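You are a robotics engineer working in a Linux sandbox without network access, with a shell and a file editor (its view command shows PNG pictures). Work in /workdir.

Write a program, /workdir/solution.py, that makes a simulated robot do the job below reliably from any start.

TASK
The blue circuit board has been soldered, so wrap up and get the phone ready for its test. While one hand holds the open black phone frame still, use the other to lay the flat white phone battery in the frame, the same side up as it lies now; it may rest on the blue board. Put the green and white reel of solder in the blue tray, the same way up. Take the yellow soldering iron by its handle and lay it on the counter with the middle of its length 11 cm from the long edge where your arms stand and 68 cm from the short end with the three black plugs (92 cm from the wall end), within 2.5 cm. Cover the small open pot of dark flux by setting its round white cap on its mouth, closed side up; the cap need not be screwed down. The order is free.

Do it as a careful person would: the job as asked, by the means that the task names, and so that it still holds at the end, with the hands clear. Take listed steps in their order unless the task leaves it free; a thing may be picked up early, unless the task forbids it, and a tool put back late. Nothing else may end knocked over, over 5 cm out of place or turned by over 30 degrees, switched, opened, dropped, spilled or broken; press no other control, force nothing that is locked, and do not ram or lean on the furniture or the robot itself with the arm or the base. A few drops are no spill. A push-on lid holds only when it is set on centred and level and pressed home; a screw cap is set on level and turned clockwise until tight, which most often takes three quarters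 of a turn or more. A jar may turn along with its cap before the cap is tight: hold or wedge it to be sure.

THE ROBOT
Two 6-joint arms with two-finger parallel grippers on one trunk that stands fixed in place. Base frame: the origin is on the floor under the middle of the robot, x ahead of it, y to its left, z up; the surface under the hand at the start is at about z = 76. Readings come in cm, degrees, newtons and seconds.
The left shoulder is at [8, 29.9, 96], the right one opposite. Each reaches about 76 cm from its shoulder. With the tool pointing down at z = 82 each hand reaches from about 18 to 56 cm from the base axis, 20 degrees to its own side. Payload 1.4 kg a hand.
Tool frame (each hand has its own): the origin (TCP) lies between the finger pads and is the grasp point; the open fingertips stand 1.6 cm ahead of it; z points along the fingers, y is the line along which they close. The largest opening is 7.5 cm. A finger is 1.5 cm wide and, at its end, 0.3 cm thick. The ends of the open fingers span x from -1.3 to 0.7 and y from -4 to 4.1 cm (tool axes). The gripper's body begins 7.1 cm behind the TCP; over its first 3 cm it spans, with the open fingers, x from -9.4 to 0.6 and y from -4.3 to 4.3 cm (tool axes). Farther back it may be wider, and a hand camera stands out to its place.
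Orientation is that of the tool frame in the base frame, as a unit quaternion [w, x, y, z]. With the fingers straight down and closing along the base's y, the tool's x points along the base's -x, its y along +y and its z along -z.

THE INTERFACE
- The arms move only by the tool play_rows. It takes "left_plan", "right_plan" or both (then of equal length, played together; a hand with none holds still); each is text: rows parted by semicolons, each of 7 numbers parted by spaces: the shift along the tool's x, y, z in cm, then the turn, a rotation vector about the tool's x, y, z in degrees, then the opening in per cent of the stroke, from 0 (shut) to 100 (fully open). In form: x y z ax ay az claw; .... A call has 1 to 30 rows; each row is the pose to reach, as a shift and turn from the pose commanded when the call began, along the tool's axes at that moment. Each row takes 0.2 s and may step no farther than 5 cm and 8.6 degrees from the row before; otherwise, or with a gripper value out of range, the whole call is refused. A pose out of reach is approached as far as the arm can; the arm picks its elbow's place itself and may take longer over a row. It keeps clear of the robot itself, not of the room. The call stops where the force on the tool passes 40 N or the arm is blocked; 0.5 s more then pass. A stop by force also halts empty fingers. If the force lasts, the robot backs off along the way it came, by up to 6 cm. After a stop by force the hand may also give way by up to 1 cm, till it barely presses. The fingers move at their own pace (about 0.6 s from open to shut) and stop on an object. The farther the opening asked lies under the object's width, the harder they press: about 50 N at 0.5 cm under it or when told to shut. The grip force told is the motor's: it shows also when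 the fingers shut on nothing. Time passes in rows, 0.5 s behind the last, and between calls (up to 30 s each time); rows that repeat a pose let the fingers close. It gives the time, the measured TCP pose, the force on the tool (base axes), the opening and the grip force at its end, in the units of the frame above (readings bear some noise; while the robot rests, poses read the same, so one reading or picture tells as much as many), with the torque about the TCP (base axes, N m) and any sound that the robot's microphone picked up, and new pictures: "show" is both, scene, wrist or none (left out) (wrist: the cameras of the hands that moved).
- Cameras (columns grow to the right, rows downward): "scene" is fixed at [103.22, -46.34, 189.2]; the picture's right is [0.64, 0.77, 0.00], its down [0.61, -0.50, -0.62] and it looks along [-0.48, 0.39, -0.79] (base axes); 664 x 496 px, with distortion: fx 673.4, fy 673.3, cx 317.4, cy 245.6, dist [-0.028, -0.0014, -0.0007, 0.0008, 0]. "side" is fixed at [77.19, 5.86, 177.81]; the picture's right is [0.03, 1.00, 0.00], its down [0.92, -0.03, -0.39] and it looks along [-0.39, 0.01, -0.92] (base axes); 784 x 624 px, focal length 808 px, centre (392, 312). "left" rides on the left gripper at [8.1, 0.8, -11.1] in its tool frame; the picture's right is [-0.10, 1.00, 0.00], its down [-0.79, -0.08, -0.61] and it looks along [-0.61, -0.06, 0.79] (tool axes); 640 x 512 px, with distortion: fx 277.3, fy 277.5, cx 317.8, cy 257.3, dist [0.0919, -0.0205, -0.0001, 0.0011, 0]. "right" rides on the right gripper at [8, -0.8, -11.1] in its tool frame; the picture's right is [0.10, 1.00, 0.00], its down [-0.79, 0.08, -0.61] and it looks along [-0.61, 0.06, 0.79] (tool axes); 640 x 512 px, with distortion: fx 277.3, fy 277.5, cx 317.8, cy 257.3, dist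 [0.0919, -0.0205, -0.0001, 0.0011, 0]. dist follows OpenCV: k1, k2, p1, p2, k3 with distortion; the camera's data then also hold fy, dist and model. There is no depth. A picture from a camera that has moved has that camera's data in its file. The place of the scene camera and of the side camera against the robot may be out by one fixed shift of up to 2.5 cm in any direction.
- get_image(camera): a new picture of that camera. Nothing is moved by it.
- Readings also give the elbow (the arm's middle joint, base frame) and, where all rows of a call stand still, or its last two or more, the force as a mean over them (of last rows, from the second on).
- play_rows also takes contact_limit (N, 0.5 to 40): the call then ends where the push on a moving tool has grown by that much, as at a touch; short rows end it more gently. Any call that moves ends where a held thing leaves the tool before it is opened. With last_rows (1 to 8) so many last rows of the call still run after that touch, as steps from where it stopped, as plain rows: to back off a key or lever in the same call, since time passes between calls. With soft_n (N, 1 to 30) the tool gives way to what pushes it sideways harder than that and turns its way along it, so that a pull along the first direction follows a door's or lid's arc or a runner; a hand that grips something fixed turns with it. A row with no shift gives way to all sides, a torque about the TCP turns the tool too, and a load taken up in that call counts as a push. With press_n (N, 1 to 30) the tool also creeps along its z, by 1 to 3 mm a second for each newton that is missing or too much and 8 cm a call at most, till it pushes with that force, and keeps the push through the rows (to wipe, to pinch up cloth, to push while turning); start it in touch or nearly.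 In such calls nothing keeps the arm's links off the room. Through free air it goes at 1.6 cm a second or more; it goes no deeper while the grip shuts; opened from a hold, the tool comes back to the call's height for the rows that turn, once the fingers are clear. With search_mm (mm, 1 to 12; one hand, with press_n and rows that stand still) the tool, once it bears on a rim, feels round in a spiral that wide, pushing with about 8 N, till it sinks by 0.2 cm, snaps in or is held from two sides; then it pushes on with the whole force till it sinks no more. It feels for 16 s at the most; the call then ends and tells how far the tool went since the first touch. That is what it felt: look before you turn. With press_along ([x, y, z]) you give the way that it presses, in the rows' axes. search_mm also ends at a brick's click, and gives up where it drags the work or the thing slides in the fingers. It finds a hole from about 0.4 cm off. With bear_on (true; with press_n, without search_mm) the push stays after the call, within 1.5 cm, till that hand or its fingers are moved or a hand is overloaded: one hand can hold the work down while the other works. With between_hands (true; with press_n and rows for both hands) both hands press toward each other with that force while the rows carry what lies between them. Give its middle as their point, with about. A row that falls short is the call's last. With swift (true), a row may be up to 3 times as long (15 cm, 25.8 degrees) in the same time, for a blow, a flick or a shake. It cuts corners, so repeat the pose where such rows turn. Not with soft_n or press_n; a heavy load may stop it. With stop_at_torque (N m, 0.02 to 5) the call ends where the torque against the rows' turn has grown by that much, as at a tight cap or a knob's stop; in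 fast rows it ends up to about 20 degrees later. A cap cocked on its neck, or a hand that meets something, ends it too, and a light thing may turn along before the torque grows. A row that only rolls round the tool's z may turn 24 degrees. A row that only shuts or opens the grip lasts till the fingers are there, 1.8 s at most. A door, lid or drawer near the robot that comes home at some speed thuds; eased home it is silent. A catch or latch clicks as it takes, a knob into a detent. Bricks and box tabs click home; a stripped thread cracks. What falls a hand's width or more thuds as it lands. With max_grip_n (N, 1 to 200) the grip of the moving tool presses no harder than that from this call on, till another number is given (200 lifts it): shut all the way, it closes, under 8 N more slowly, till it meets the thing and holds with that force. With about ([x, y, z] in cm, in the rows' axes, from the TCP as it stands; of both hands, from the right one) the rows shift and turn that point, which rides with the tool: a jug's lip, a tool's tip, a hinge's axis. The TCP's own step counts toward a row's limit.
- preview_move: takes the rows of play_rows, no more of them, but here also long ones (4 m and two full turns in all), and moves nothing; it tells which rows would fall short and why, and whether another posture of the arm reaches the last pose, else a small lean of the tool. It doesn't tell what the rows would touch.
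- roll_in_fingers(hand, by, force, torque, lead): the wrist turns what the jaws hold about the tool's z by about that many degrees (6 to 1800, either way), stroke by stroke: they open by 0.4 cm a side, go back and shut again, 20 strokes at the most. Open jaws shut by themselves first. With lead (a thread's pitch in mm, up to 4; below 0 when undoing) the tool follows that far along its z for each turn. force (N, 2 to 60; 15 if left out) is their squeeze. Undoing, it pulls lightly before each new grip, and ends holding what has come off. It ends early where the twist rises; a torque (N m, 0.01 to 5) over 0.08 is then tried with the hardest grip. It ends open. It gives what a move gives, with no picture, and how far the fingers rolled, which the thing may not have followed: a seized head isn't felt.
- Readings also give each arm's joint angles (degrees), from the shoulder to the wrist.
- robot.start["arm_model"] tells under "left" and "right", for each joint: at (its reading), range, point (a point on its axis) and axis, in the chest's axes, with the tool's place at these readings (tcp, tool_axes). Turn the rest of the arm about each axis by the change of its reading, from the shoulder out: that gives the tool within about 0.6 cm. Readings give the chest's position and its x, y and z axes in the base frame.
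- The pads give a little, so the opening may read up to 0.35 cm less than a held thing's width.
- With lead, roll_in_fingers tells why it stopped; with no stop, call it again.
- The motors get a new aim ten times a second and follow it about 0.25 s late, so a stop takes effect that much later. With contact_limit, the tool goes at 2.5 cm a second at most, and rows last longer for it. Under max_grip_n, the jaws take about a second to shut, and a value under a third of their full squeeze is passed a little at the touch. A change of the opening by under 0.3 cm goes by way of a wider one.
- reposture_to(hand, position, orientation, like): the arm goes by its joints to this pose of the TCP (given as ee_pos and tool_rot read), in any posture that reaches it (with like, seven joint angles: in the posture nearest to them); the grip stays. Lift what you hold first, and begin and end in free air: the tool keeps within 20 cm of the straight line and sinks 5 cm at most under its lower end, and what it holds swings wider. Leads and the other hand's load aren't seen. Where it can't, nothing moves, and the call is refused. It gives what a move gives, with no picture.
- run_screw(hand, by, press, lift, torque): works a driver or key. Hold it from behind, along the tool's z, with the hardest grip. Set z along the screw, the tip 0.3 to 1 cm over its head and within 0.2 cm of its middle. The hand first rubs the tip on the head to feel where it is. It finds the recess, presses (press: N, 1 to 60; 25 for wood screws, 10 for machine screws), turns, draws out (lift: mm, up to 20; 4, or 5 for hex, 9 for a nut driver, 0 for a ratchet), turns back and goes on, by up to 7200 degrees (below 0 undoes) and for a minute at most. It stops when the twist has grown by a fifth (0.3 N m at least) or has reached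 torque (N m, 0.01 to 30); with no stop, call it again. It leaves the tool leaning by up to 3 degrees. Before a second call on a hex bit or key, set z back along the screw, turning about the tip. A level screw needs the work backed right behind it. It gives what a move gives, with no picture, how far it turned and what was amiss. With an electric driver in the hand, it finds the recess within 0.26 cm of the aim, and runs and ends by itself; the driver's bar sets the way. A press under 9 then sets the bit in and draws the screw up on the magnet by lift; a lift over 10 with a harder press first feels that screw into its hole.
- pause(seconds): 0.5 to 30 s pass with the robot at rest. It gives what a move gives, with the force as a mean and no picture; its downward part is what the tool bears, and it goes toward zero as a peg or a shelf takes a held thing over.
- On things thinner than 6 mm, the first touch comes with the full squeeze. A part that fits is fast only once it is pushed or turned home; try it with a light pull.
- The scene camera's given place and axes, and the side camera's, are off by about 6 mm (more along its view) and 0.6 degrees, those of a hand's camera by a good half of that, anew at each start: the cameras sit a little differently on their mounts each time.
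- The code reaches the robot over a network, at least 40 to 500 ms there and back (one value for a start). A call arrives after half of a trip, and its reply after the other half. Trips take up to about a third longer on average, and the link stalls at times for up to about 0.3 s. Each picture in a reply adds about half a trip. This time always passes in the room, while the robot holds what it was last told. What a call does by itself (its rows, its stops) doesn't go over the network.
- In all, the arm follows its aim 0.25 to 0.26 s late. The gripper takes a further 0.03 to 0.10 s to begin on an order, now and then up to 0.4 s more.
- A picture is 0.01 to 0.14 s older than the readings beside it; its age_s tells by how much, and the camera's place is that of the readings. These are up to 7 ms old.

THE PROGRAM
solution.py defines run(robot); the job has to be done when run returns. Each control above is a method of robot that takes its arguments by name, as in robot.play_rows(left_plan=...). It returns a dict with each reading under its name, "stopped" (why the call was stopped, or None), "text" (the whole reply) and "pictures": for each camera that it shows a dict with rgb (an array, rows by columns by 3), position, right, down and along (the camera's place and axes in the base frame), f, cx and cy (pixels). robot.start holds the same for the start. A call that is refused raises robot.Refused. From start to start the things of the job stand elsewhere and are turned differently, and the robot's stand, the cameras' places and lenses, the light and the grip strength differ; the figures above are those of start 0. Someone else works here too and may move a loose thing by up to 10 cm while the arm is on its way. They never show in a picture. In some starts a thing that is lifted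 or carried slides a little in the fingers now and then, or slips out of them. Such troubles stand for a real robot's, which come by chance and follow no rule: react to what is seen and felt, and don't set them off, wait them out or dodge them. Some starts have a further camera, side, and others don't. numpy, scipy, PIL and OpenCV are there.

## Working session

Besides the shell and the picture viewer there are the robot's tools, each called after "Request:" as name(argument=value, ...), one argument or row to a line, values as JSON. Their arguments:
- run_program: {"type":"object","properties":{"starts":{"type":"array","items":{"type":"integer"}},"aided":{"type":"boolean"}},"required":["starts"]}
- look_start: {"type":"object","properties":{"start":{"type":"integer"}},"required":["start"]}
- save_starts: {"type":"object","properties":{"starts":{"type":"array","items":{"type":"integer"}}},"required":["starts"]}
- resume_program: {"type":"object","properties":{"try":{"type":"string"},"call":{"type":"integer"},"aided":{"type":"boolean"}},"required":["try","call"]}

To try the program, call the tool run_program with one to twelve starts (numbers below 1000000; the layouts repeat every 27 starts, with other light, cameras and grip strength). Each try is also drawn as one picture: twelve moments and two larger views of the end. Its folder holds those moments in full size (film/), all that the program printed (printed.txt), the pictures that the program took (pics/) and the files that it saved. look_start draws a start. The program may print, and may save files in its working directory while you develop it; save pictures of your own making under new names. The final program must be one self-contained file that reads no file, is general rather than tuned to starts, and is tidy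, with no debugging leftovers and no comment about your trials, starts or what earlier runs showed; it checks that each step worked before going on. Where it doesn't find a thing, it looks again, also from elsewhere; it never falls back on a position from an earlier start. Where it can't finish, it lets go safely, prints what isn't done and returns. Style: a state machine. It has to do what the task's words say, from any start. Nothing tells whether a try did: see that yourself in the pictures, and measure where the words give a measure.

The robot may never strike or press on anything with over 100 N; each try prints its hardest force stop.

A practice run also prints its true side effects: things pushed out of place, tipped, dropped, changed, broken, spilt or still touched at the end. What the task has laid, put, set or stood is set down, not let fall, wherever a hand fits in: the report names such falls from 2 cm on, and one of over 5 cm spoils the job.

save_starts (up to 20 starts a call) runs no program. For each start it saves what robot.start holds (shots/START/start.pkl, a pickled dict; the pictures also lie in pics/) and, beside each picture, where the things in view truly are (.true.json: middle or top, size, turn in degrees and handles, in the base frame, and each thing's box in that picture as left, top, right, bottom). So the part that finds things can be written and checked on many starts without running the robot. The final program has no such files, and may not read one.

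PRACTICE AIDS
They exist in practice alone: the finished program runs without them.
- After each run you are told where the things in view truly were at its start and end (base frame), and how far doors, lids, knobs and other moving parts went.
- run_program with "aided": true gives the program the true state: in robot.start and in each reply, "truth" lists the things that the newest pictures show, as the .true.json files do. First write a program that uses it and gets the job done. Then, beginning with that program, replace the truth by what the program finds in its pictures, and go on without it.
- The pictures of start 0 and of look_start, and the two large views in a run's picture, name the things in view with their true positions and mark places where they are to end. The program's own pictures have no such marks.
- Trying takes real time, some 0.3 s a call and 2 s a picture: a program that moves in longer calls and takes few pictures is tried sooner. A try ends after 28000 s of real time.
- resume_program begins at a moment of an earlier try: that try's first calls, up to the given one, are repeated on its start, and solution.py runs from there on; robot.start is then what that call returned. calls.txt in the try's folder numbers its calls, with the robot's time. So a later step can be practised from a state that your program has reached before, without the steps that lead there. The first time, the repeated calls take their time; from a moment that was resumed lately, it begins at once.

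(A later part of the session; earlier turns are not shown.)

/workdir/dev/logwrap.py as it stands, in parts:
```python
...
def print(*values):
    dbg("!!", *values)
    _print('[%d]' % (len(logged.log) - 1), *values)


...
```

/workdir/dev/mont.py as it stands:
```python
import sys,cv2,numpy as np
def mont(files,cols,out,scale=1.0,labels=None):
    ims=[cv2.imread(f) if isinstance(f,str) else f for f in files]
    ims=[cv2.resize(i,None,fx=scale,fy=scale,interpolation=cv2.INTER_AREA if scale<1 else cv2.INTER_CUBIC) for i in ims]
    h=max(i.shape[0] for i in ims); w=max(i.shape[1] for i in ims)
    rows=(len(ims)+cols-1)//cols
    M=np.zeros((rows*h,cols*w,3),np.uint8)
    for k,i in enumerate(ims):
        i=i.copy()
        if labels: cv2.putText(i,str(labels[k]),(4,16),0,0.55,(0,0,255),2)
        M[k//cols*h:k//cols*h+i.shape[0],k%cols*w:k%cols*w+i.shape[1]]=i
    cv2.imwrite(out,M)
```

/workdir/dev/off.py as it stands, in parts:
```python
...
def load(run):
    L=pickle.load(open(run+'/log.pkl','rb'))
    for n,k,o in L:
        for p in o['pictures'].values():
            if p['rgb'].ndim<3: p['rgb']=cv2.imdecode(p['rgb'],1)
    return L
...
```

```bash
cd /workdir; cat dev/parts/30_view.py dev/parts/40_calib.py
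```

```text
# ---------------------------------------------------------------- pictures

class Grid:
    """A patch of the counter as a picture from above: rows along x, columns along y."""

    def __init__(self, x0, x1, y0, y1, step=0.1):
        self.origin, self.step = np.array([x0, y0], float), step
        self.shape = (round((x1 - x0) / step), round((y1 - y0) / step))
        self.x = (x0 + step * np.arange(self.shape[0], dtype=np.float32))[:, None]
        self.y = (y0 + step * np.arange(self.shape[1], dtype=np.float32))[None, :]

    @classmethod
    def around(cls, point, radius, step=0.1):
        return cls(point[0] - radius, point[0] + radius, point[1] - radius, point[1] + radius, step)

    def place(self, row, column):
        return self.origin + self.step * np.stack([row, column], -1)

    def cell(self, points):
        """Nearest row and column of these points."""
        index = np.round((points[..., :2] - self.origin) / self.step).astype(int)
        return tuple(np.moveaxis(np.clip(index, 0, np.array(self.shape) - 1), -1, 0))

    def blur(self, image, size):
        return cv2.GaussianBlur(image, (0, 0), size / self.step)

    def disc(self, diameter):
        return cv2.getStructuringElement(cv2.MORPH_ELLIPSE, (int(diameter / self.step) | 1,) * 2)


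CAMERA = np.array([8.1, 0, -11.1])  # in the tool frame


def hand_solids(gap):
    """Corners of the two fingers, the gripper's body and its camera, in the tool frame."""
    finger = np.array([(x, y + gap / 2, z) for z, xs, ys in ((1.6, (-0.6, 0.7), (0, 0.35)), (-7.1, (-9.4, 0.7), (0, 3.0)))
                       for x in xs for y in ys])
    body = np.array([(x, y, z) for x in (-9.4, 1.0) for y in (-6, 6) for z in (-6.4, -14)])
    camera = CAMERA + [(x, y, z) for x, z in ((1.7, 1.3), (3.1, -0.5), (-1.7, -1.3), (-0.3, -3.1)) for y in (-3, 3)]
    return [finger, finger * (1, -1, 1), body, camera]


class View:
    """A picture of a hand's camera, freed of distortion, and the pose that it was taken from."""

    SPREAD = np.r_[[0.04] * 3, np.radians([0.08] * 3)]  # of the errors that the arm's calibration leaves

    def __init__(self, arm, picture):
        self.arm, self.joints, self.gap = arm, arm.joints, arm.gap
        self.read_tool, self.errors = arm.read, np.zeros(6)
        self.read = arm.backlash @ pose(picture["position"], nearest_rotation([picture[k] for k in ("right", "down", "along")]))
        self.lens = np.array([[picture["f"], 0, picture["cx"]], [0, picture.get("fy", picture["f"]), picture["cy"]], [0, 0, 1]])
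        size = picture["rgb"].shape[1::-1]
        maps = cv2.initUndistortRectifyMap(self.lens, np.array(picture.get("dist", np.zeros(5)), float), None,
                                           self.lens, size, cv2.CV_32FC1)
        self.rgb = cv2.remap(picture["rgb"], *maps, cv2.INTER_CUBIC, borderMode=cv2.BORDER_REPLICATE).astype(np.float32)
        self.clear = cv2.remap(np.ones(size[::-1], np.uint8), *maps, cv2.INTER_NEAREST)
        self.settle()
        for solid in hand_solids(arm.gap)[:3]:
            self.hide(apply(self.tool, solid))
        self.rgb /= self.counter_colour()

    def camera_at(self, errors):
        return self.arm.correction(self.joints, errors) @ self.read @ small_pose(errors[12:]) @ small_pose(self.errors)

    def settle(self):
        """Take over the arm's present calibration."""
        self.camera = self.camera_at(self.arm.errors)
        self.tool = self.arm.correction(self.joints, self.arm.errors) @ self.read_tool

    def project(self, points, camera=None):
        camera = self.camera if camera is None else camera
        local = (points - camera[:3, 3]) @ camera[:3, :3] @ self.lens.T
        return local[..., :2] / np.maximum(local[..., 2:], 0.5)

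    def hide(self, corners, margin=9):
        """Mark what lies behind this convex solid as unseen."""
        hull = cv2.convexHull(self.project(corners).astype(np.int32))
        cv2.fillConvexPoly(self.clear, hull, 0)
        cv2.polylines(self.clear, [hull], True, 0, 2 * margin)

    def sample(self, image, pixels):
        pixels = pixels.astype(np.float32).reshape(len(pixels), -1, 2)
        return cv2.remap(image, pixels, None, cv2.INTER_LINEAR)

    def from_above(self, grid, height=0.0):
        """The picture laid onto a level plane, and its pixels per cm there (0 where it shows nothing)."""
        position = self.camera[:3, 3]
        corner = np.r_[grid.origin, COUNTER + height] - position
        mapping = self.lens @ self.camera[:3, :3].T @ np.c_[(0, grid.step, 0), (grid.step, 0, 0), corner]
        rgb, clear = (cv2.warpPerspective(image, mapping, grid.shape[::-1], flags=kind | cv2.WARP_INVERSE_MAP)
                      for image, kind in ((self.rgb, cv2.INTER_LINEAR), (self.clear, cv2.INTER_NEAREST)))
        x, y, drop = grid.x - np.float32(position[0]), grid.y - np.float32(position[1]), np.float32(-corner[2])
        along = self.camera[:3, 2].astype(np.float32)
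        square = x * x + y * y + drop * drop
        ahead = x * along[0] + y * along[1] - drop * along[2] > 0
        return rgb, np.float32(self.lens[0, 0]) * drop / square * (clear & ahead & (square < (3.2 * drop) ** 2))

    def counter_colour(self):
        """The counter is the commonest bright thing in sight."""
        rgb, detail = self.from_above(Grid(*self.arm.region, 0.5))
        seen = rgb[detail > 0.25 * detail.max()] if detail.any() else self.rgb.reshape(-1, 3)
        least = seen.min(1)
        return np.median(seen[least >= np.percentile(least, 60)], axis=0) + 1


def mosaic(views, grid, height):
    """All views blended on a level plane, the sharpest counting most, and where any of them sees it."""
    total, weight = np.zeros((*grid.shape, 3), np.float32), np.zeros(grid.shape, np.float32)
    for view in views:
        rgb, detail = view.from_above(grid, height)
        total += rgb * detail[..., None] ** 3
        weight += detail ** 3
    return (total + 1e-3) / (weight[..., None] + 1e-3), weight > 2.5 ** 3


# ---------------------------------------------------------------- self-calibration

def on_counter(rgb, seen, grid):
    """What is seen beyond the counter's near edge: all that lies behind a patch of bare counter."""
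    bare = cv2.morphologyEx(np.uint8((rgb.mean(2) > 0.75) & seen), cv2.MORPH_OPEN, grid.disc(1.8))
    return seen & (np.maximum.accumulate(bare, axis=0) > 0)


class Texture:
    """The marks on the counter as one view shows them from above."""

    def __init__(self, view):
        self.view = view
        self.grid = grid = Grid(*view.arm.region)
        rgb, detail = view.from_above(grid)
        grey = np.maximum(rgb.mean(2), 0)
        seen = np.float32(on_counter(rgb, detail > 3, grid))
        shade = grid.blur(np.log(grey + 0.07), 0.09)
        marks = (shade - grid.blur(shade * seen, 0.6) / (grid.blur(seen, 0.6) + 1e-3)) * seen
        self.image = np.uint8(np.clip(128 + 50 * marks / (np.sqrt(grid.blur(marks ** 2, 0.6)) + 0.04), 0, 255))
        self.mask = cv2.erode(np.uint8(seen), np.ones((15, 15)))
        corners = cv2.goodFeaturesToTrack(self.image, 500, 0.015, 6, mask=self.mask, blockSize=7)
        self.corners = np.zeros((0, 2), np.float32) if corners is None else corners[:, 0]
        self.pale = grid.blur(grey, 0.5) > 0.75
        self.looks = None

    def rays(self, corners):
        """Directions, in the camera's frame, in which these corners lie."""
        points = np.c_[self.grid.place(corners[:, 1], corners[:, 0]), np.full(len(corners), COUNTER)]
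        return apply(np.linalg.inv(self.view.camera), points)

    @staticmethod
    def at(image, corners):
        return image[tuple(corners[:, ::-1].astype(int).T)]

    def descriptors(self):
        if self.looks is None:
            points = [cv2.KeyPoint(float(x), float(y), 4.5, 0) for x, y in self.corners]
            self.looks = cv2.SIFT_create().compute(self.image, points)[1]
        return self.looks

    def recognise(self, other):
        """Pairs of corners that look alike and lie up to some centimetres apart."""
        a, b = self.descriptors(), other.descriptors()
        unlike = (a * a).sum(1)[:, None] + (b * b).sum(1) - 2 * a @ b.T
        unlike[np.linalg.norm(self.corners[:, None] - other.corners, axis=2) > 70] = 1e9
        best = unlike.argmin(1)
        good = (unlike.argmin(0)[best] == np.arange(len(a))) & (unlike.min(1) < 300 ** 2)
        here, there = self.corners[good], other.corners[best[good]]
        if len(here) < 10:
            return here[:0], there[:0]
        agree = cv2.estimateAffine2D(here, there, ransacReprojThreshold=4)[1].ravel() > 0
        return here[agree], there[agree]

    def track(self, other):
        """Pairs of corners that nearly coincide, to a fraction of a pixel."""
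        here = self.corners[self.at(other.mask, self.corners) > 0]
        if len(here) == 0:
            return here, here
        window = dict(winSize=(13, 13), maxLevel=1)
        there, found, unlike = cv2.calcOpticalFlowPyrLK(self.image, other.image, here, None, **window)
        back = cv2.calcOpticalFlowPyrLK(other.image, self.image, there, None, **window)[0]
        patches = [np.array([cv2.getRectSubPix(texture.image, (11, 11), tuple(map(float, corner))).ravel()
                             for corner in corners], float) for texture, corners in ((self, here), (other, there))]
        a, b = (patch - patch.mean(1, keepdims=True) for patch in patches)
        alike = (a * b).sum(1) / np.sqrt((a * a).sum(1) * (b * b).sum(1) + 1)
        good = (found.ravel() > 0) & (alike > 0.8) & (np.linalg.norm(back - here, axis=1) < 0.4)
        return here[good], there[good]


def shared_marks(views, match):
    """For each mark that two views show: their indices, their rays, and whether it seems part of the counter."""
    textures = [Texture(view) for view in views]
    found = [(np.zeros((0, 2), int), np.zeros((0, 2, 3)), np.zeros(0, bool))]
    for i, a in enumerate(textures):
        for j, b in enumerate(textures[:i]):
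            here, there = match(a, b) if len(a.corners) and len(b.corners) else ((), ())
            if len(here) >= 8:
                found.append((np.tile((i, j), (len(here), 1)), np.stack([a.rays(here), b.rays(there)], 1), a.at(a.pale, here)))
    return [np.concatenate(part) for part in zip(*found)]


def mark_misses(cameras, rays):
    """For each mark, how far its two rays pass each other and how far apart they meet the counter."""
    rays = np.einsum("nkij,nkj->nki", cameras[..., :3, :3], rays)
    slopes = rays[..., :2] / -rays[..., 2:]
    hits = cameras[..., :2, 3] + slopes * (cameras[..., 2:3, 3] - COUNTER)
    apart, parallax = hits[:, 0] - hits[:, 1], slopes[:, 0] - slopes[:, 1]
    parallax /= np.linalg.norm(parallax, axis=1, keepdims=True) + 1e-9
    return np.c_[apart[:, 0] * parallax[:, 1] - apart[:, 1] * parallax[:, 0], (apart * parallax).sum(1)]


def fingertip_misses(views):
    """A function of the arm's errors: how far, in pixels, the fingertips are from where the pictures show them."""
    view = views[0]
    tips = np.array([(0.55, side * (view.gap / 2 + 0.18), 1.55) for side in (-1, 1)])
    tips = apply(np.linalg.inv(view.read) @ view.read_tool, tips)
    brightest = np.max([each.rgb.mean(2) for each in views], axis=0)
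    seen = []
    for corner in view.project(tips, np.eye(4)).astype(int) - 35:
        window = brightest[corner[1]:corner[1] + 80, corner[0]:corner[0] + 70]
        labels = cv2.connectedComponents(np.uint8(cv2.resize(window, None, fx=4, fy=4) < 0.58))[1]
        rows, columns = np.nonzero(labels == np.bincount(labels[labels > 0]).argmax())
        top = rows < rows.min() + 8
        seen.append(corner + (np.array([columns[top].mean(), rows.min() + 4]) - 1.5) / 4)
    return lambda errors: (view.project(tips, small_pose(errors[12:])) - seen).ravel()


def slopes_of(function, values, step=1e-5):
    """Derivatives of a function by each of these values, along a last axis."""
    base = function(values)
    return np.stack([(function(values + step * unit) - base) / step for unit in np.eye(len(values))], -1)


def adjust(arm, views, tips, marks, tolerances):
    """Fit the arm's errors, and a little slack for each view, so that the marks agree between the views."""
    pairs, rays, pale = marks
    owners, own = [arm, *views], len(arm.errors)
    spread = np.concatenate([owner.SPREAD for owner in owners])
    motion = np.zeros((len(views), 6, len(spread)))
    motion[..., own:] = np.eye(6 * len(views)).reshape(len(views), 6, -1)
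    for block, view in zip(motion, views):
        undo = np.linalg.inv(view.camera)
        block[:, :own] = slopes_of(lambda errors: pose_vector(undo @ view.camera_at(errors)), arm.errors)
    for tolerance in np.repeat(tolerances, 3):
        cameras = np.array([view.camera for view in views])[pairs]
        misses = mark_misses(cameras, rays)
        local = slopes_of(lambda v: mark_misses(cameras @ [small_pose(v[:6]), small_pose(v[6:])], rays), np.zeros(12))
        rows = local[..., :6] @ motion[pairs[:, 0]] + local[..., 6:] @ motion[pairs[:, 1]]
        trust = np.cumprod(1 / (1 + (misses / tolerance) ** 2), axis=1) * 0.5 / tolerance
        trust[:, 1] *= np.where(pale | (misses[:, 1] < 0), 1, 0.15)  # other marks may lie higher, but never lower
        rows = np.vstack([(rows * trust[..., None]).reshape(-1, len(spread)), np.diag(1 / spread),
                          np.pad(slopes_of(tips, arm.errors), ((0, 0), (0, len(spread) - own))) / 0.4])
        errors = np.concatenate([owner.errors for owner in owners])
        errors -= np.linalg.solve(rows.T @ rows, rows.T @ np.r_[(misses * trust).ravel(), errors / spread, tips(arm.errors) / 0.4])
        for owner, values in zip(owners, np.split(errors, range(own, len(errors), 6))):
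            owner.errors = values
        for view in views:
            view.settle()


def calibrate(arm, views):
    """Learn the arm's errors from pictures taken with open fingers. Tells whether the pictures then agree."""
    tips = fingertip_misses(views)
    for match, tolerances in ((Texture.recognise, (4, 1.5, 0.6, 0.3)), (Texture.track, (0.4, 0.2, 0.1)), (Texture.track, (0.1, 0.06))):
        marks = shared_marks(views, match)
        if len(marks[0]) < 50:
            return False
        adjust(arm, views, tips, marks, tolerances)
    misses = mark_misses(np.array([view.camera for view in views])[marks[0]], marks[1])
    arm.dbg = (len(misses), np.median(np.abs(misses[:, 0])), np.sum(np.abs(misses).max(1) < 0.08), np.bincount(marks[0].ravel()))  # DBG
    return np.median(np.abs(misses[:, 0])) < 0.1


def join(arm, views, other_views):
    """Shift one arm's foot so that its views meet the other arm's where both see the counter."""
    grid, reach = Grid(28, 76, -30, 30, 0.15), 28
    images = []
    for group in (other_views, views):
        rgb, seen = mosaic(group, grid, 0.5)
        inside = cv2.erode(np.float32(on_counter(rgb, seen, grid)), grid.disc(1.5))
        images.append((grid.blur(rgb, 0.15) - grid.blur(rgb, 0.8)) * inside[..., None])
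    match = cv2.matchTemplate(images[0], images[1][reach:-reach, reach:-reach], cv2.TM_CCORR)
    arm.errors[6:8] += (np.array(np.unravel_index(match.argmax(), match.shape)) - reach) * grid.step
    for view in views:
        view.settle()
```

```bash
cd /workdir; cat dev/parts/50_find.py dev/parts/60_rig.py; cat dev/logwrap.py dev/x_cap.py dev/off.py
```

```text
# ---------------------------------------------------------------- finding things

def ramp(values, low, high):
    return np.clip((values - low) / (high - low), 0, 1)


def traits(rgb, seen, grid):
    """How much each place of a mosaic has of each trait, from 0 to 1."""
    red, green, blue = cv2.split(np.maximum(rgb, 0))
    grey, most = (red + green + blue) / 3, np.maximum(np.maximum(red, green), blue) + 0.05
    smooth = grid.blur(grey, 0.06)
    ink = cv2.morphologyEx(smooth, cv2.MORPH_BLACKHAT, grid.disc(0.7))
    white = ramp(grey, 0.5, 0.75) * ramp((most - np.minimum(np.minimum(red, green), blue)) / most, 0.35, 0.2)
    found = {
        "blue": ramp((blue - red) / most, 0.2, 0.4) * ramp((blue - green) / most, 0.03, 0.12),
        "green": ramp((green - np.maximum(red, blue)) / most, 0.05, 0.2),
        "yellow": ramp((green - blue) / most, 0.2, 0.4) * ramp((red - green) / most, 0.0, 0.1) * ramp(red, 0.3, 0.5),
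        "dark": ramp(most, 0.65, 0.35),
        "white": white,
        "print": cv2.dilate(ramp(ink, 0.02, 0.09), grid.disc(0.5)) * white,
    }
    found.update({"no " + name: 1 - image for name, image in found.items()})
    found["seen"] = cv2.erode(np.float32(seen), np.ones((3, 3)))
    found = {name: image * found["seen"] for name, image in found.items()}
    slope = np.dstack(np.gradient(np.log(smooth + 0.1), grid.step)) * cv2.erode(found["seen"], np.ones((3, 3)))[..., None]
    found["darker outside"] = -slope / (np.linalg.norm(slope, axis=2, keepdims=True) + 0.12)
    found["lighter outside"] = -found["darker outside"]
    return found


class Box:
    """A rectangle with round corners, whose middle lies on the x axis of a thing."""

    def __init__(self, length, width, radius=0.0, middle=0.0):
        self.half, self.radius, self.middle = np.array([length, width]) / 2, radius, middle

    def distance(self, x, y):
        """From the outline, negative inside."""
        x, y = np.abs(x - self.middle) - self.half[0] + self.radius, np.abs(y) - self.half[1] + self.radius
        return np.hypot(np.maximum(x, 0), np.maximum(y, 0)) + np.minimum(np.maximum(x, y), 0) - self.radius

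    def outline(self, step=0.2):
        """Points of the outline and their outward normals."""
        core, points, normals = self.half - self.radius, [], []
        for quarter, (sign_x, sign_y) in enumerate(((1, 1), (-1, 1), (-1, -1), (1, -1))):
            corner = core * (sign_x, sign_y)
            for angle in quarter * np.pi / 2 + np.arange(0, np.pi / 2, step / max(self.radius, 1e-3)):
                normals.append(np.array([np.cos(angle), np.sin(angle)]))
                points.append(corner + self.radius * normals[-1])
            normal = np.round([np.cos((quarter + 1) * np.pi / 2), np.sin((quarter + 1) * np.pi / 2)])
            for run in np.arange(0, 2 * core[quarter % 2], step):
                normals.append(normal)
                points.append(corner + self.radius * normal + run * np.array([-normal[1], normal[0]]))
        return np.array(points) + (self.middle, 0), np.array(normals)


def disc(diameter):
    return Box(diameter, diameter, diameter / 2)


class Kind:
    """What a thing looks like from above.

    Each sign is a trait that holds between two distances from the outline of a box. They are sought on the
    plane at height `level`. `rim` serves a fine fit: an outline, the heights at which its near and its far side
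    show, and whether it is darker outside (1) or inside (-1).
    """

    def __init__(self, name, body, height, level, period, step, least, signs, rim=None, tilt=0.001):
        self.name, self.body, self.height, self.level = name, body, height, level
        self.period, self.step, self.least, self.signs, self.rim, self.tilt = period, step, least, signs, rim, tilt
        self.reach = np.linalg.norm(body.half) + 1.5

    def scores(self, found, grid, yaw):
        """How well the thing, turned so, fits at each place of the grid."""
        along = np.arange(-round(self.reach / grid.step), round(self.reach / grid.step) + 1) * grid.step
        x, y = along[:, None], along[None, :]
        cos, sin = np.cos(np.radians(yaw)), np.sin(np.radians(yaw))
        result = 1.0
        for trait, box, inner, outer in self.signs:
            distance = box.distance(cos * x + sin * y, cos * y - sin * x)
            area = np.clip(np.minimum(distance - inner, outer - distance) / grid.step + 0.5, 0, 1)
            area = area / area.sum()
            if found[trait].ndim == 2:
                mean = cv2.filter2D(found[trait], -1, area)
            else:
                mean = sum(cv2.filter2D(np.ascontiguousarray(found[trait][..., axis]), -1, area * normal)
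                           for axis, normal in enumerate(np.gradient(distance, grid.step)))
            seen = cv2.filter2D(found["seen"], -1, area)
            result = result * np.maximum(mean + 0.4 * np.maximum(0.7 - seen, 0), 0) / np.maximum(seen, 0.7)
        return result

    def peaks(self, views, grid, yaws, base, allowed, count=1):
        """Scores and poses of the best fits."""
        found = traits(*mosaic(views, grid, base + self.level), grid)
        scores = np.array([self.scores(found, grid, yaw) * allowed for yaw in yaws])
        for _ in range(count):
            index, *cell = np.unravel_index(scores.argmax(), scores.shape)
            x, y = grid.place(*cell)
            yield scores.max(), flat_pose(x, y, yaws[index], COUNTER + base)
            scores = scores * (np.hypot(grid.x - x, grid.y - y) > self.body.half[1])

    def search(self, views, centre, radius, base=0.0):
        """Score and pose of the best fit within this radius, for a thing that stands `base` over the counter."""
        grid = Grid.around(centre, radius + self.reach, self.step)
        yaw_step = np.degrees(2 * self.step / (self.reach - 1.5))
        yaws = np.arange(0, self.period, yaw_step) if self.period else [0]
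        fits = []
        allowed = np.hypot(grid.x - centre[0], grid.y - centre[1]) <= radius
        for _, place in self.peaks(views, grid, yaws, base, allowed, 1 if self.period else 4):
            fine = Grid.around(place[:2, 3], 0.6 + self.reach, self.step / 2.5)
            near = yaw_of(place) + np.linspace(-0.8, 0.8, 9) * yaw_step if self.period else [0]
            score, place = next(self.peaks(views, fine, near, base, np.hypot(fine.x - place[0, 3], fine.y - place[1, 3]) <= 0.6))
            if self.rim:
                place = fit_rim(self, place, views)
                score *= rim_support(self, place, views)
            fits.append((score, place))
        return max(fits, key=lambda fit: fit[0])


def kinds():
    tray, reel, frame = Box(10, 16, 1.0), disc(5.4), Box(15.6, 8.6, 1.0)
    battery, cap, mouth = Box(6.3, 4.5, 0.1), disc(3.45), disc(2.6)
    handle, grip, collar = Box(12.6, 1.6, 0.5, -4.0), Box(12.6, 2.4, 0.5, -4.0), Box(1.3, 1.4, 0.3, 2.95)
    return (
        Kind("tray", tray, 1.6, 0.8, 180, 0.3, 0.45,
             [("blue", tray, -2, 0), ("no blue", tray, 0, 1.2), ("no blue", Box(1, 14, 0, 5.8), -9, 0), ("no blue", Box(1, 14, 0, -5.8), -9, 0)]),
        Kind("reel", reel, 3.0, 3.0, 0, 0.15, 0.2, [("green", reel, -0.45, 0), ("white", reel, -1.9, -0.55), ("dark", reel, -9, -2.3)],
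             rim=(disc(4.5), 3.15, 3.15, 1)),
        Kind("iron", Box(26.9, 2.2, 0.5), 2.2, 1.1, 360, 0.3, 0.45,
             [("yellow", handle, -9, 0), ("no yellow", grip, 0, 0.9), ("dark", collar, -9, 0)]),
        Kind("frame", frame, 0.7, 0.35, 180, 0.25, 0.14,
             [("dark", frame, -0.7, 0), ("no dark", frame, 0, 0.8), ("no white", frame, -9, 0), ("no dark", frame, -1.7, -1.0)],
             rim=(frame, 0.1, 0.65, -1)),
        Kind("battery", battery, 0.55, 0.55, 180, 0.12, 0.15,
             [("darker outside", battery, -0.1, 0.1), ("white", battery, -9, 0), ("print", battery, -9, -0.5)], rim=(battery, 0.5, 0.5, 1), tilt=0.1),
        Kind("cap", cap, 0.95, 0.95, 0, 0.1, 0.38,
             [("darker outside", cap, -0.08, 0.08), ("white", cap, -9, -0.1), ("no print", cap, -9, -0.4)], rim=(cap, 0.87, 0.87, 1), tilt=0.3),
        Kind("pot", disc(3.1), 4.7, 4.7, 0, 0.1, 0.28,
             [("lighter outside", mouth, -0.15, 0.15), ("dark", mouth, -9, -0.25), ("no dark", mouth, 0.2, 0.5)], rim=(mouth, 4.8, 4.8, -1)),
    )


TRAY, REEL, IRON, FRAME, BATTERY, CAP, POT = kinds()


def rim_offsets(kind, place, view, span):
    """Points and normals of a thing's rim, how far outward of each the picture has an edge, and how sure that is."""
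    box, near, far, polarity = kind.rim
    points, normals = box.outline()
    facing = (normals * (apply(np.linalg.inv(place), view.camera[:3, 3])[:2] - points)).sum(1) > 0
    points, normals = apply(place, np.c_[points, np.where(facing, near, far)]), normals @ place[:3, :2].T
    tangents = np.cross(place[:3, 2], normals)
    pixels = view.project(points)
    outward, along = ((view.project(points + 0.01 * way) - pixels) / 0.01 for way in (normals, tangents))
    along /= np.linalg.norm(along, axis=1, keepdims=True) + 1e-9
    across = along[:, ::-1] * (1, -1)
    detail = (across * outward).sum(1)
    across, detail = across * np.sign(detail)[:, None], np.abs(detail) + 1e-6
    steps = np.arange(-14, 14.1, 0.5)
    probes = pixels[:, None] + across[:, None] * steps[:, None]
    shade = sum(view.sample(view.rgb, probes + along[:, None] * side).mean(2) for side in (-1, 0, 1)) / 3
    clear = view.sample(np.float32(view.clear), probes) > 0.99
    fall = polarity * (shade[:, :-4] - shade[:, 4:]) * (clear[:, :-4] & clear[:, 4:])
    offsets = steps[2:-2] / detail[:, None]
    peaks = (fall > np.roll(fall, 1, 1)) & (fall >= np.roll(fall, -1, 1)) & (np.abs(steps[2:-2]) < 12.5)
    index = (np.sqrt(np.maximum(fall, 0)) * peaks * np.exp(-(offsets / span) ** 2 / 2)).argmax(1)
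    before, peak, after = (fall[np.arange(len(fall)), np.clip(index + k, 0, fall.shape[1] - 1)] for k in (-1, 0, 1))
    offset = (steps[2:-2][index] + 0.25 * (after - before) / np.maximum(2 * peak - before - after, 1e-6)) / detail
    return points, normals, offset, ramp(peak, 0.01, 0.08) * (index > 0) * (detail > 3) * detail


def fit_rim(kind, place, views):
    """The pose at which a thing's rim meets the edges in these views. Its height and tilt take several views."""
    start = place
    spread = np.array([1, 1, 0.3, kind.tilt, kind.tilt, 0.1]) * (1 if len(views) > 1 else (1, 1, 0.01, 0.01, 0.01, 1))
    for span in (0.25, 0.2, 0.15, 0.12, 0.08, 0.06, 0.06):
        gone = np.r_[0, 0, place[2, 3] - start[2, 3], np.cross(start[:3, 2], place[:3, 2])[:2], 0]
        rows, misses = [np.diag(1 / spread)], [-gone / spread]
        for view in views:
            points, normals, offsets, weight = rim_offsets(kind, place, view, span)
            rays = points - view.camera[:3, 3]
            across = normals - np.outer((normals * rays).sum(1) / (rays @ place[:3, 2]), place[:3, 2])
            weight = weight * 0.5 / (1 + (offsets / span) ** 2)
            rows.append(np.c_[across, np.cross(points - place[:3, 3], across)] * weight[:, None])
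            misses.append(offsets * weight)
        step = np.linalg.lstsq(np.vstack(rows), np.concatenate(misses), rcond=None)[0]
        place = pose(place[:3, 3] + step[:3], turn(step[3:]) @ place[:3, :3])
    return place


def rim_support(kind, place, views):
    """The share of a thing's rim at which these views have an edge."""
    seen, met = 0, 0
    for view in views:
        points, _, offsets, weight = rim_offsets(kind, place, view, 0.06)
        clear = view.sample(np.float32(view.clear), view.project(points))[:, 0] > 0.99
        if clear.mean() > 0.4:
            seen, met = seen + clear.sum(), met + (clear & (weight > 2) & (np.abs(offsets) < 0.08)).sum()
    return met / max(seen, 0.8 * len(points))


def near_edge(views):
    """Pose of a point on the counter's near edge: x points across the counter, y along the edge."""
    grid = Grid(*views[0].arm.region)
    rgb, seen = mosaic(views, grid, 0.0)
    grey = grid.blur(rgb.mean(2), 0.08)
    bare_behind = np.roll(cv2.erode(ramp(grey, 0.6, 0.8) * seen, np.ones((9, 9))), -9, axis=0)
    rise = np.clip(np.gradient(grey, axis=0), -0.03, 0.03) * cv2.erode(np.float32(seen), np.ones((5, 5))) * bare_behind
    x, y, best = grid.x + 0 * grid.y, grid.y + 0 * grid.x, (-np.inf, 0, 0)
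    for angle in np.radians(np.arange(-12, 12.01, 0.15)):
        lines = np.round((x * np.cos(angle) + y * np.sin(angle)) / grid.step).astype(int).ravel()
        votes = np.bincount(lines, rise.ravel())
        best = max(best, (votes.max(), votes.argmax() * grid.step, angle))
    views[0].arm.dbg = best  # DBG
    return flat_pose(0, 0, np.degrees(best[2]), 0) @ pose((best[1], 0, COUNTER))


def counter_corner(left_views, right_views):
    """Pose of the counter's near corner at the plug end, or None unless both hands agree on its edge."""
    edge, grid = near_edge(right_views), Grid(*right_views[0].arm.region)
    gap, angle = difference(edge, near_edge(left_views))
    rgb, seen = mosaic(right_views, grid, 0.0)
    along = np.arange(grid.y.min() + 2, -40, grid.step)
    strip = grid.cell(apply(edge, np.array([[(u, v, 0) for u in np.arange(0.8, 6, 0.2)] for v in along])))
    top = np.maximum(ramp(grid.blur(rgb.mean(2), 0.08), 0.7, 0.88), traits(rgb, seen, grid)["blue"])
    profile = ((top - 0.55) * seen)[strip].mean(1)
    end = np.cumsum(profile).argmin()
    dbg("   edge", gap, angle, profile[max(end - 30, 0):end].mean(), profile[end:end + 30].mean())  # DBG
    if gap > 2.5 or angle > 3 or end < 30 or profile[end:end + 30].mean() - profile[end - 30:end].mean() < 0.35:
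        return None
    return edge @ pose((0, along[end], 0))


# ---------------------------------------------------------------- motion

STROKE = 7.5  # widest opening of the fingers
GRIP_POINT = np.array([0.05, 0, 1.2])  # between the ends of the pads, in the tool frame
TRAVEL = COUNTER + 10  # lowest height of the tool at which it passes over all that stands on the counter


class Trouble(Exception):
    """A step went wrong; the message says how."""


def wrap(angle, period=360):
    return (angle + period / 2) % period - period / 2


def heading(tool):
    return np.degrees(np.arctan2(-tool[0, 1], tool[1, 1]))


def at_height(transform, z):
    return shifted(transform, z=z - transform[2, 3])


def apart(first, second):
    """Level distance between two poses."""
    return np.linalg.norm(first[:2, 3] - second[:2, 3])


def hand_pose(point, yaw, lean, roll=0.0, gap=0.0):
    """The grip point stands over this point, and the lower fingertip reaches down to its height."""
    hand = tool_pose(point, yaw, lean, roll) @ pose(-GRIP_POINT)
    return shifted(hand, z=point[2] - apply(hand, np.array([0.6, -np.sign(roll) * gap / 2, 1.6]))[2])


def strain(arm, hand):
    """How near this pose brings the arm to its limits; infinite if it is out of reach."""
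    joints, short = arm.joints_for(hand)
    room = np.degrees(np.minimum(joints - arm.limits[:, 0], arm.limits[:, 1] - joints)) - (0, 0, 12, 0, 0, 0)
    return np.inf if short > 0.05 or room.min() < 3 else np.sum((8 / room) ** 2)


def hand_points(hand, gap):
    """Points all over a hand."""
    shares = np.linspace(0, 1, 5)[:, None, None, None]
    return apply(hand, np.vstack([(solid + shares * (solid[:, None] - solid)).reshape(-1, 3) for solid in hand_solids(gap)]))


def clearance(hand, gap, points):
    """How far these points stay from a hand."""
    local = np.c_[apply(np.linalg.inv(hand), points), np.ones(len(points))]
    return min((local @ ConvexHull(solid).equations.T).max(1).min() for solid in hand_solids(gap))


def viewpoint(arm, point, aside, height=22):
    """A pose from which the hand's camera looks down on this point, as steeply as the arm's reach allows."""
    yaw = np.degrees(np.arctan2(*(point - arm.points[0])[1::-1]))
    for lean in range(0, 50, 4):
        back = height * np.tan(np.radians(lean + 18))
        target = tool_pose(apply(flat_pose(*point[:2], yaw), np.array([-back, aside, height])), yaw, lean) @ pose(-CAMERA)
        if strain(arm, target) < 0.3:
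            break
    return target


class Rig:
    """Moves the arms to true poses, feels for contact and takes pictures."""

    def __init__(self, robot):
        self.robot = robot
        self.arms = self.left, self.right = [Arm(side, robot.start) for side in ("left", "right")]

    def play(self, rows, **options):
        plans = {arm.side + "_plan": "; ".join(" ".join(f"{value:.3f}" for value in (*row, arm.opening)) for row in rows[arm])
                 for arm in rows}
        try:
            reply = self.robot.play_rows(**plans, **options)
        except self.robot.Refused as refusal:
            raise Trouble(f"a move was refused: {refusal}") from refusal
        for arm in self.arms:
            arm.update(reply)
        if reply["stopped"]:
            raise Trouble(f"a move was stopped: {reply['stopped']}")
        return reply

    def look(self, *arms):
        """Views from these hands, once they are at rest."""
        for _ in range(4):
            before = [np.r_[arm.joints, arm.gap / 20] for arm in arms]
            reply = self.play({arm: np.zeros((1, 6)) for arm in arms}, show="wrist")
            if np.abs(np.subtract(before, [np.r_[arm.joints, arm.gap / 20] for arm in arms])).max() < 0.03:
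                break
        return [View(arm, reply["pictures"][arm.side]) for arm in arms]

    def move(self, targets, pace=1.0, share=1.0):
        """Take each arm straight to its target, or that share of the way."""
        ways = {arm: pose_vector(np.linalg.inv(arm.read) @ arm.reading_for(target)) * np.repeat([1, 180 / np.pi], 3) * share
                for arm, target in targets.items()}
        length = max(max(np.linalg.norm(way[:3]) / 4, np.linalg.norm(way[3:]) / 8) for way in ways.values())
        count = min(int(length / pace) + 1, 30)
        self.play({arm: np.outer(np.arange(1, count + 1) / count, way) for arm, way in ways.items()})

    def go(self, arm, target, pace=1.0):
        """Move one arm, turning the way that its wrist allows."""
        swing = heading(target) - heading(arm.tool)
        if abs(swing) > 150:
            self.move({arm: pose_about(arm.tool[:3, 3], (0, 0, np.radians(swing / 2))) @ arm.tool}, pace)
        self.move({arm: target}, pace)

    def rise(self, arm, z):
        """Go straight up to this height; near the counter in short steps at first, as the joints come free one by one."""
        start = arm.tool
        for _ in range(20):
            height = arm.tool[2, 3]
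            if height > z - 0.5:
                break
            creeping = height < min(start[2, 3] + 0.5, TRAVEL - 3)
            self.move({arm: at_height(start, height + 0.6 if creeping else z)}, 0.4)
            dbg("      rise", arm.tool[:3, 3] - start[:3, 3])  # DBG

    def grip(self, arm, gap, force=200):
        arm.opening = 100 * min(gap / STROKE, 1)
        self.play({arm: np.zeros((3, 6))}, max_grip_n=force)

    def lower(self, arm, target, depth, push=0.55):
        """Go down through the target, by this depth at most, until something bears the hand.

        The joints are soft, so the hand presses by as much as it lags behind its command: `push` cm here.
        Gives the height over the target at which the hand came to rest.
        """
        lag = 0.0
        for _ in range(40):
            height = arm.tool[2, 3] - target[2, 3]
            if height < -depth or lag > max(push, 2.1 * ramp(height, 0.15, 1.2)):
                return height
            stride, share = np.clip(height - 1.2, 0.3, 1.0), 1.0 if apart(arm.tool, target) > 0.35 else 0.6
            self.move({arm: at_height(target, arm.tool[2, 3] - stride / share)}, share=share)
            sunk = height - (arm.tool[2, 3] - target[2, 3])
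            lag = 0.0 if sunk > 0.6 * stride else lag + stride - sunk
            dbg("      lower", arm.tool[:3, 3] - target[:3, 3], "lag", lag, "ang", difference(arm.tool, target)[1])  # DBG
            if apart(arm.tool, target) > 2:
                break
        raise Trouble("the hand was hindered on its way down")

    def park(self, arm):
        self.rise(arm, TRAVEL)
        arm.opening = 100.0
        self.go(arm, tool_pose((36, np.copysign(34, arm.points[0][1]), 97)))


import pickle as _pickle


class _Logged:
    def __init__(self, robot):
        self._robot, self.start, self.Refused = robot, robot.start, robot.Refused
        self.log = [("start", {}, self._pack(robot.start))]
        self.truth = {}
        self._note(robot.start)

    def _note(self, reply):
        for t in reply.get("truth") or []:
            if "centre" in t:
                self.truth[t["name"]] = t

    @staticmethod
    def _pack(reply):
        out = dict(reply)
        out["pictures"] = {k: dict(v, rgb=cv2.imencode(".jpg", v["rgb"], [cv2.IMWRITE_JPEG_QUALITY, 98, cv2.IMWRITE_JPEG_SAMPLING_FACTOR, cv2.IMWRITE_JPEG_SAMPLING_FACTOR_444])[1]) for k, v in (reply.get("pictures") or {}).items()}
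        return out

    def __getattr__(self, name):
        def call(**k):
            reply = getattr(self._robot, name)(**k)
            self.log.append((name, k, self._pack(reply)))
            self._note(reply)
            return reply
        return call


_run = run


def dbg(*values):
    _print('[%d]' % (len(logged.log) - 1), *[v.round(2) if isinstance(v, np.ndarray) else '%.2f' % v if isinstance(v, (float, np.floating)) else v for v in values], file=_trace, flush=True)


_print = print


def print(*values):
    dbg("!!", *values)
    _print('[%d]' % (len(logged.log) - 1), *values)


def run(robot):
    global logged, _trace
    _trace = open("trace.txt", "w")
    cv2.setNumThreads(1)
    np.set_printoptions(precision=2, suppress=True, linewidth=200)
    logged = _Logged(robot)
    try:
        _run(logged)
    finally:
        _pickle.dump(logged.log, open("log.pkl", "wb"))


_init = Job.__init__


def _cap_only(self, robot):
    _init(self, robot)
    self.chores = self.chores[:1] + self.chores[2:]


Job.__init__ = _cap_only
Job.review = lambda self: None
import sys,pickle,time,glob,os,importlib.util
import numpy as np,cv2
np.set_printoptions(precision=2,suppress=True,linewidth=220)
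src=''.join(open(f).read() for f in sorted(glob.glob('/workdir/dev/parts/*.py')))
open('/workdir/dev/sol_built.py','w').write(src+'\ndef dbg(*v): pass\n')
sys.path.insert(0,'/workdir/dev')
from sol_built import *
import sol_built as S
from mont import mont
def load(run):
    L=pickle.load(open(run+'/log.pkl','rb'))
    for n,k,o in L:
        for p in o['pictures'].values():
            if p['rgb'].ndim<3: p['rgb']=cv2.imdecode(p['rgb'],1)
    return L
def truth(L,upto=None):
    T={}
    for n,k,o in L[:upto]:
        for t in o.get('truth') or []:
            if 'centre' in t: T[t['name']]=t
    return T
def mkviews(L,lo=1,hi=None,arms=None):
    arms=arms or {s:Arm(s,L[0][2]) for s in('left','right')};V=[]
    for i,(n,k,o) in list(enumerate(L))[:hi]:
        if 'left_ee_pos' in o:
            for a in arms.values(): a.update(o)
        if i>=lo:
            for c,p in o['pictures'].items():
                if c in arms: V.append(View(arms[c],p));V[-1].i=i
    return arms,V
def u8(rgb): return np.uint8(np.clip(rgb[...,::-1]*210,0,255)).copy()
import re,ast
def replay(run,hi=None):
    """arms with the calibration of the run; returns L, arms, view(i,side), goto(i)"""
    L=load(run);arms={s:Arm(s,L[0][2]) for s in('left','right')}
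    m=re.findall(r'errors (\[.*?\]) (\[.*?\])',open(run+('/trace.txt' if os.path.exists(run+'/trace.txt') else '/printed.txt')).read())[-1]
    for a,e in zip(arms.values(),m): a.errors=np.array(ast.literal_eval(e))
    states=[]
    for n,k,o in L:
        if 'left_ee_pos' in o:
            for a in arms.values(): a.update(o)
        states.append([{q:getattr(a,q) for q in('joints','backlash','read','gap','force')} for a in arms.values()])
    def goto(i):
        for a,st in zip(arms.values(),states[i]): a.__dict__.update(st)
    def view(i,side=None):
        goto(i);c=[c for c in L[i][2]['pictures'] if c in arms and (side is None or c[0]==side[0])][0]
        v=View(arms[c],L[i][2]['pictures'][c]);v.i=i;return v
    return L,arms,view,goto
```

```bash
cd /workdir; cat > /tmp/q.py <<'E'
import sys; sys.path.insert(0,'dev')
from off import *
L=load('runs/013_start20')
for i in range(0,24):
    n,k,o=L[i]
    if 'left_ee_pos' not in o: continue
    print(i,n,round(o['time'],1),len(k.get('left_plan','').split(';')),k.get('show'),o['left_ee_pos'],o['right_ee_pos'],o['left_joint angles'],o['right_joint angles'],o.get('stopped'))
for i in (11,13,15,17): print(i,L[i][2]['text'][:700]);print()
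E
python3 /tmp/q.py; head -30 runs/013_start20/trace.txt | cut -c1-200
```

```text
0 start 0.0 1 None [27.94, 18.33, 101.71] [25.62, -9.6, 101.77] [24.0, 3.8, 0.0, 92.1, 83.9, 90.2, 23.9] [40.4, 9.6, 0.0, 85.5, 84.4, 90.1, 40.2] None
1 play_rows 1.7 5 None [35.52, 34.23, 96.9] [25.62, -9.6, 101.77] [-6.8, 15.6, 0.0, 89.3, 75.4, 90.5, -6.7] [40.4, 9.6, 0.0, 85.5, 84.4, 90.1, 40.2] None
2 play_rows 3.7 1 None [35.53, 34.26, 96.91] [35.93, -34.13, 97.19] [-6.9, 15.6, 0.0, 89.3, 75.4, 90.6, -6.7] [-6.7, 16.1, 0.0, 88.1, 75.8, 90.4, -6.6] None
3 play_rows 5.6 6 None [40.4, 32.11, 98.27] [40.21, -16.15, 97.89] [-3.1, 25.6, 0.0, 72.4, 81.2, 90.1, -3.2] [19.7, 31.2, 0.0, 64.9, 83.1, 89.9, 19.8] None
4 play_rows 6.4 1 wrist [40.41, 32.11, 98.28] [40.2, -16.11, 97.9] [-3.1, 25.6, 0.0, 72.4, 81.2, 90.1, -3.2] [19.7, 31.2, 0.0, 64.9, 83.1, 89.8, 19.8] None
5 play_rows 8.2 4 None [48.93, 35.8, 94.86] [48.95, -15.83, 94.18] [-7.3, 44.5, 0.0, 49.2, 80.7, 89.0, -7.1] [18.3, 45.0, 0.0, 49.8, 75.7, 89.6, -1.4] None
6 play_rows 9.1 1 wrist [48.93, 35.8, 94.84] [48.95, -15.83, 94.18] [-7.4, 44.6, 0.0, 49.2, 80.7, 89.0, -7.1] [18.3, 45.0, 0.0, 49.8, 75.7, 89.6, -1.4] None
7 play_rows 11.5 8 None [53.93, 35.91, 90.39] [46.95, -6.23, 90.12] [-7.2, 41.4, 0.0, 65.3, 54.3, 90.2, 2.5] [29.0, 40.8, 0.0, 66.5, 57.3, 78.3, -33.6] None
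8 play_rows 12.3 1 wrist [53.94, 35.88, 90.4] [46.94, -6.22, 90.11] [-7.1, 41.3, 0.0, 65.4, 54.3, 90.2, 2.5] [29.0, 40.9, 0.0, 66.5, 57.3, 78.3, -33.6] None
9 play_rows 15.4 11 None [48.96, 22.14, 91.87] [49.89, -23.62, 91.37] [8.8, 38.5, 0.0, 65.8, 71.1, 99.3, 63.6] [8.0, 34.3, 0.0, 74.3, 55.6, 91.1, 6.4] None
10 play_rows 16.2 1 wrist [48.96, 22.1, 91.87] [49.89, -23.62, 91.36] [8.9, 38.5, 0.0, 65.9, 71.1, 99.3, 63.5] [8.0, 34.3, 0.0, 74.3, 55.6, 91.0, 6.4] None
11 play_rows 20.9 19 None [47.46, 31.63, 91.17] [55.18, -34.16, 93.4] [-2.2, 30.6, 0.0, 80.0, 62.9, 76.5, -66.4] [-4.9, 42.6, 0.0, 56.5, 60.3, 88.9, -3.7] None
12 play_rows 21.7 1 wrist [47.45, 31.64, 91.16] [55.18, -34.17, 93.41] [-2.2, 30.6, 0.0, 80.0, 62.9, 76.5, -66.3] [-4.9, 42.6, 0.0, 56.5, 60.3, 88.9, -3.7] None
13 play_rows 24.1 8 None [47.72, 14.16, 94.64] [46.99, -30.43, 93.55] [20.8, 42.7, 0.0, 52.7, 74.8, 90.0, 0.5] [-3.4, 36.7, 0.0, 65.5, 74.8, 93.0, 41.2] None
14 play_rows 25.0 1 wrist [47.73, 14.15, 94.66] [46.98, -30.41, 93.53] [20.8, 42.7, 0.0, 52.7, 74.8, 90.0, 0.4] [-3.4, 36.7, 0.0, 65.5, 74.8, 93.1, 41.2] None
15 play_rows 27.4 8 None [55.01, 10.21, 91.21] [48.57, -57.53, 94.95] [21.9, 48.1, 0.0, 52.8, 54.5, 89.3, -1.9] [-32.5, 56.9, 0.0, 26.6, 79.4, 89.3, -7.0] None
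16 play_rows 28.2 1 wrist [55.01, 10.21, 91.22] [49.31, -58.12, 94.96] [21.9, 48.1, 0.0, 52.8, 54.5, 89.3, -1.9] [-32.6, 57.2, 0.0, 26.2, 77.4, 89.2, -7.1] None
17 play_rows 29.2 1 wrist [55.01, 10.21, 91.21] [49.3, -58.13, 94.94] [21.9, 48.1, 0.0, 52.8, 54.5, 89.3, -1.9] [-32.7, 57.2, 0.0, 26.2, 77.3, 89.2, -7.1] None
18 play_rows 30.5 6 None [50.37, 10.77, 91.67] [45.57, -55.13, 94.22] [23.0, 45.1, 0.0, 55.6, 63.2, 90.4, 6.0] [-32.0, 51.9, 0.0, 37.3, 81.3, 88.9, -8.7] None
19 play_rows 31.3 1 wrist [50.27, 10.76, 91.63] [45.28, -54.96, 94.48] [23.1, 45.0, 0.0, 55.8, 63.2, 90.5, 6.1] [-32.0, 51.6, 0.0, 37.3, 82.1, 89.0, -8.7] None
20 play_rows 63.4 1 None [50.18, 10.76, 91.7] [33.88, -34.11, 99.1] [23.1, 44.8, 0.0, 56.1, 63.2, 90.5, 6.1] [-9.0, 12.1, 0.0, 88.6, 79.8, 85.8, -12.0] None
21 play_rows 64.7 3 None [55.95, 15.14, 91.97] [33.87, -34.15, 99.12] [15.5, 42.9, 0.0, 60.9, 49.5, 84.6, -8.3] [-9.1, 12.1, 0.0, 88.6, 79.8, 85.8, -12.1] None
22 play_rows 65.5 1 wrist [55.97, 15.19, 91.98] [33.87, -34.15, 99.12] [15.5, 42.8, 0.0, 60.9, 49.5, 84.7, -8.3] [-9.1, 12.1, 0.0, 88.6, 79.8, 85.8, -12.1] None
23 play_rows 67.3 4 None [51.75, 4.33, 92.64] [33.87, -34.15, 99.12] [29.1, 42.2, 0.0, 60.8, 48.7, 90.3, 3.4] [-9.1, 12.1, 0.0, 88.6, 79.8, 85.8, -12.1] None
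11 time: 20.9
left_ee_pos: [47.46, 31.63, 91.17]
left_tool_rot: [0.113, 0.532, 0.837, -0.066]
left_wrist_force: [4.5, -0.2, 0.8]
left_wrist_torque: [0.03, -0.07, 0.07]
left_finger_gap: 7.49
left_grasp_force: 0.0
left_joint angles: [-2.2, 30.6, 0.0, 80.0, 62.9, 76.5, -66.4]
left_elbow: [21.31, 30.72, 118.65]
right_ee_pos: [55.18, -34.16, 93.4]
right_tool_rot: [0.179, 0.009, 0.984, -0.004]
right_wrist_force: [-7.0, 0.6, -2.7]
right_wrist_torque: [-0.02, -0.08, -0.06]
right_finger_gap: 7.51
right_grasp_force: 0.1
right_joint angles: [-4.9, 42.6, 0.0, 56.5, 60.3, 88.9, -3.7]
right_elbow: [25.96, -31.82, 115.43]
left joints allow a turn about the tool's z of: [50.0, -190.0]
right joints allow a turn

13 time: 24.1
left_ee_pos: [47.72, 14.16, 94.64]
left_tool_rot: [0.084, 0.176, 0.981, -0.015]
left_wrist_force: [-10.3, 4.5, -4.0]
left_wrist_torque: [-0.04, -0.05, -0.03]
left_finger_gap: 7.49
left_grasp_force: 0.0
left_joint angles: [20.8, 42.7, 0.0, 52.7, 74.8, 90.0, 0.5]
left_elbow: [24.5, 22.99, 115.46]
right_ee_pos: [46.99, -30.43, 93.55]
right_tool_rot: [0.033, 0.38, 0.924, -0.016]
right_wrist_force: [10.4, -1.4, 1.4]
right_wrist_torque: [-0.02, 0.02, 0.05]
right_finger_gap: 7.51
right_grasp_force: 0.1
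right_joint angles: [-3.4, 36.7, 0.0, 65.5, 74.8, 93.0, 41.2]
right_elbow: [23.79, -31.15, 117.05]
left joints allow a turn about the tool's z of: [120.0, -120.0]
right joints allow a turn

15 time: 27.4
left_ee_pos: [55.01, 10.21, 91.21]
left_tool_rot: [0.209, 0.203, 0.956, -0.043]
left_wrist_force: [-2.1, 0.8, 1.7]
left_wrist_torque: [0.04, 0.04, 0.05]
left_finger_gap: 7.49
left_grasp_force: 0.1
left_joint angles: [21.9, 48.1, 0.0, 52.8, 54.5, 89.3, -1.9]
left_elbow: [26.35, 21.95, 113.73]
right_ee_pos: [48.57, -57.53, 94.95]
right_tool_rot: [0.143, 0.217, 0.964, -0.044]
right_wrist_force: [-10.0, 7.8, -6.2]
right_wrist_torque: [-0.57, -0.9, -0.06]
right_finger_gap: 7.51
right_grasp_force: 0.0
right_joint angles: [-32.5, 56.9, 0.0, 26.6, 79.4, 89.3, -7.0]
right_elbow: [26.19, -42.78, 110.1]
left joints allow a turn about the tool's z of: [120.0, -120.0]
right joints allow a turn

17 time: 29.2
left_ee_pos: [55.01, 10.21, 91.21]
left_tool_rot: [0.209, 0.203, 0.956, -0.043]
left_wrist_force: [-0.9, 0.8, 0.4]
left_mean force: [-1.36, 0.87, 0.95]
left_wrist_torque: [0.01, 0.05, 0.09]
left_finger_gap: 7.49
left_grasp_force: 0.1
left_joint angles: [21.9, 48.1, 0.0, 52.8, 54.5, 89.3, -1.9]
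left_elbow: [26.35, 21.95, 113.73]
right_ee_pos: [49.3, -58.13, 94.94]
right_tool_rot: [0.16, 0.217, 0.962, -0.05]
right_wrist_force: [-9.3, 5.9, -6.6]
right_mean force: [-10.0, 6.38, -6.93]
right_wrist_torque: [-0.71, -1.08, -0.02]
right_finger_gap: 7.51
right_grasp_force: 0.0
right_joint angles: [-32.7, 57.2, 0.0, 26.2, 77.3, 89.2, -7.1]
right_elbow: [26.32, -43.15, 110.52]
left joints all

[0] survey 
[19]    errors [4.966813144761504e-05, 0.009055042518380607, 0.010059297127328398, -0.018696768051558826, 0.040486316240836304, 0.04088129013399519, 0.0025329723685015315, -0.001805550117595971, 0.245
[19]    corner [43.89 67.33 76.  ]
[19]    find iron 0.93 [63.83  6.01 76.  ] 120.75
[19]    find frame 0.34 [55.04 14.11 75.71] 89.28
[19]    find battery 0.64 [51.74 25.77 76.  ] 137.97
[19]    find pot 0.81 [61.23 31.   76.01] 0.00
[19]    find cap 0.85 [49.82 39.52 75.94] -0.04
[19] choose 
[20] locate iron
[24]    find iron 0.92 [63.68  6.1  76.  ] 121.26
[24] approach iron
[24]    plan 2.65 heading -54.13 13.86 lean 35.00 roll [6.55 6.55] width 2.00 offset -1.00 goal [43.72 68.32 76.  ] -170.75
[27]    confirm iron 0.88 [ 0.53 -0.79] 0.51
[27] grasp iron
[28]       lower [-0.37  0.36  2.12] lag 0.00 ang 1.49
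[29]       lower [0.24 0.05 1.29] lag 0.00 ang 0.40
[30]       lower [0.22 0.11 0.78] lag 0.00 ang 0.66
[31]       lower [0.24 0.05 0.76] lag 0.28 ang 0.53
[32]       lower [0.18 0.   0.72] lag 0.54 ang 0.54
[33]       lower [ 0.1  -0.05  0.49] lag 0.00 ang 0.36
[34]       lower [-0.01 -0.03  0.06] lag 0.00 ang 0.34
[34]    height 0.06
[36]    gap 2.09
[36] lift iron
[37]       rise [-0.05 -0.04  0.04]
[38]       rise [-0.2   0.06  0.15]
[39]       rise [-0.3   0.2   0.21]
[40]       rise [-0.04  0.09  0.87]
[41]       rise [ 0.21 -0.05  6.86]
```

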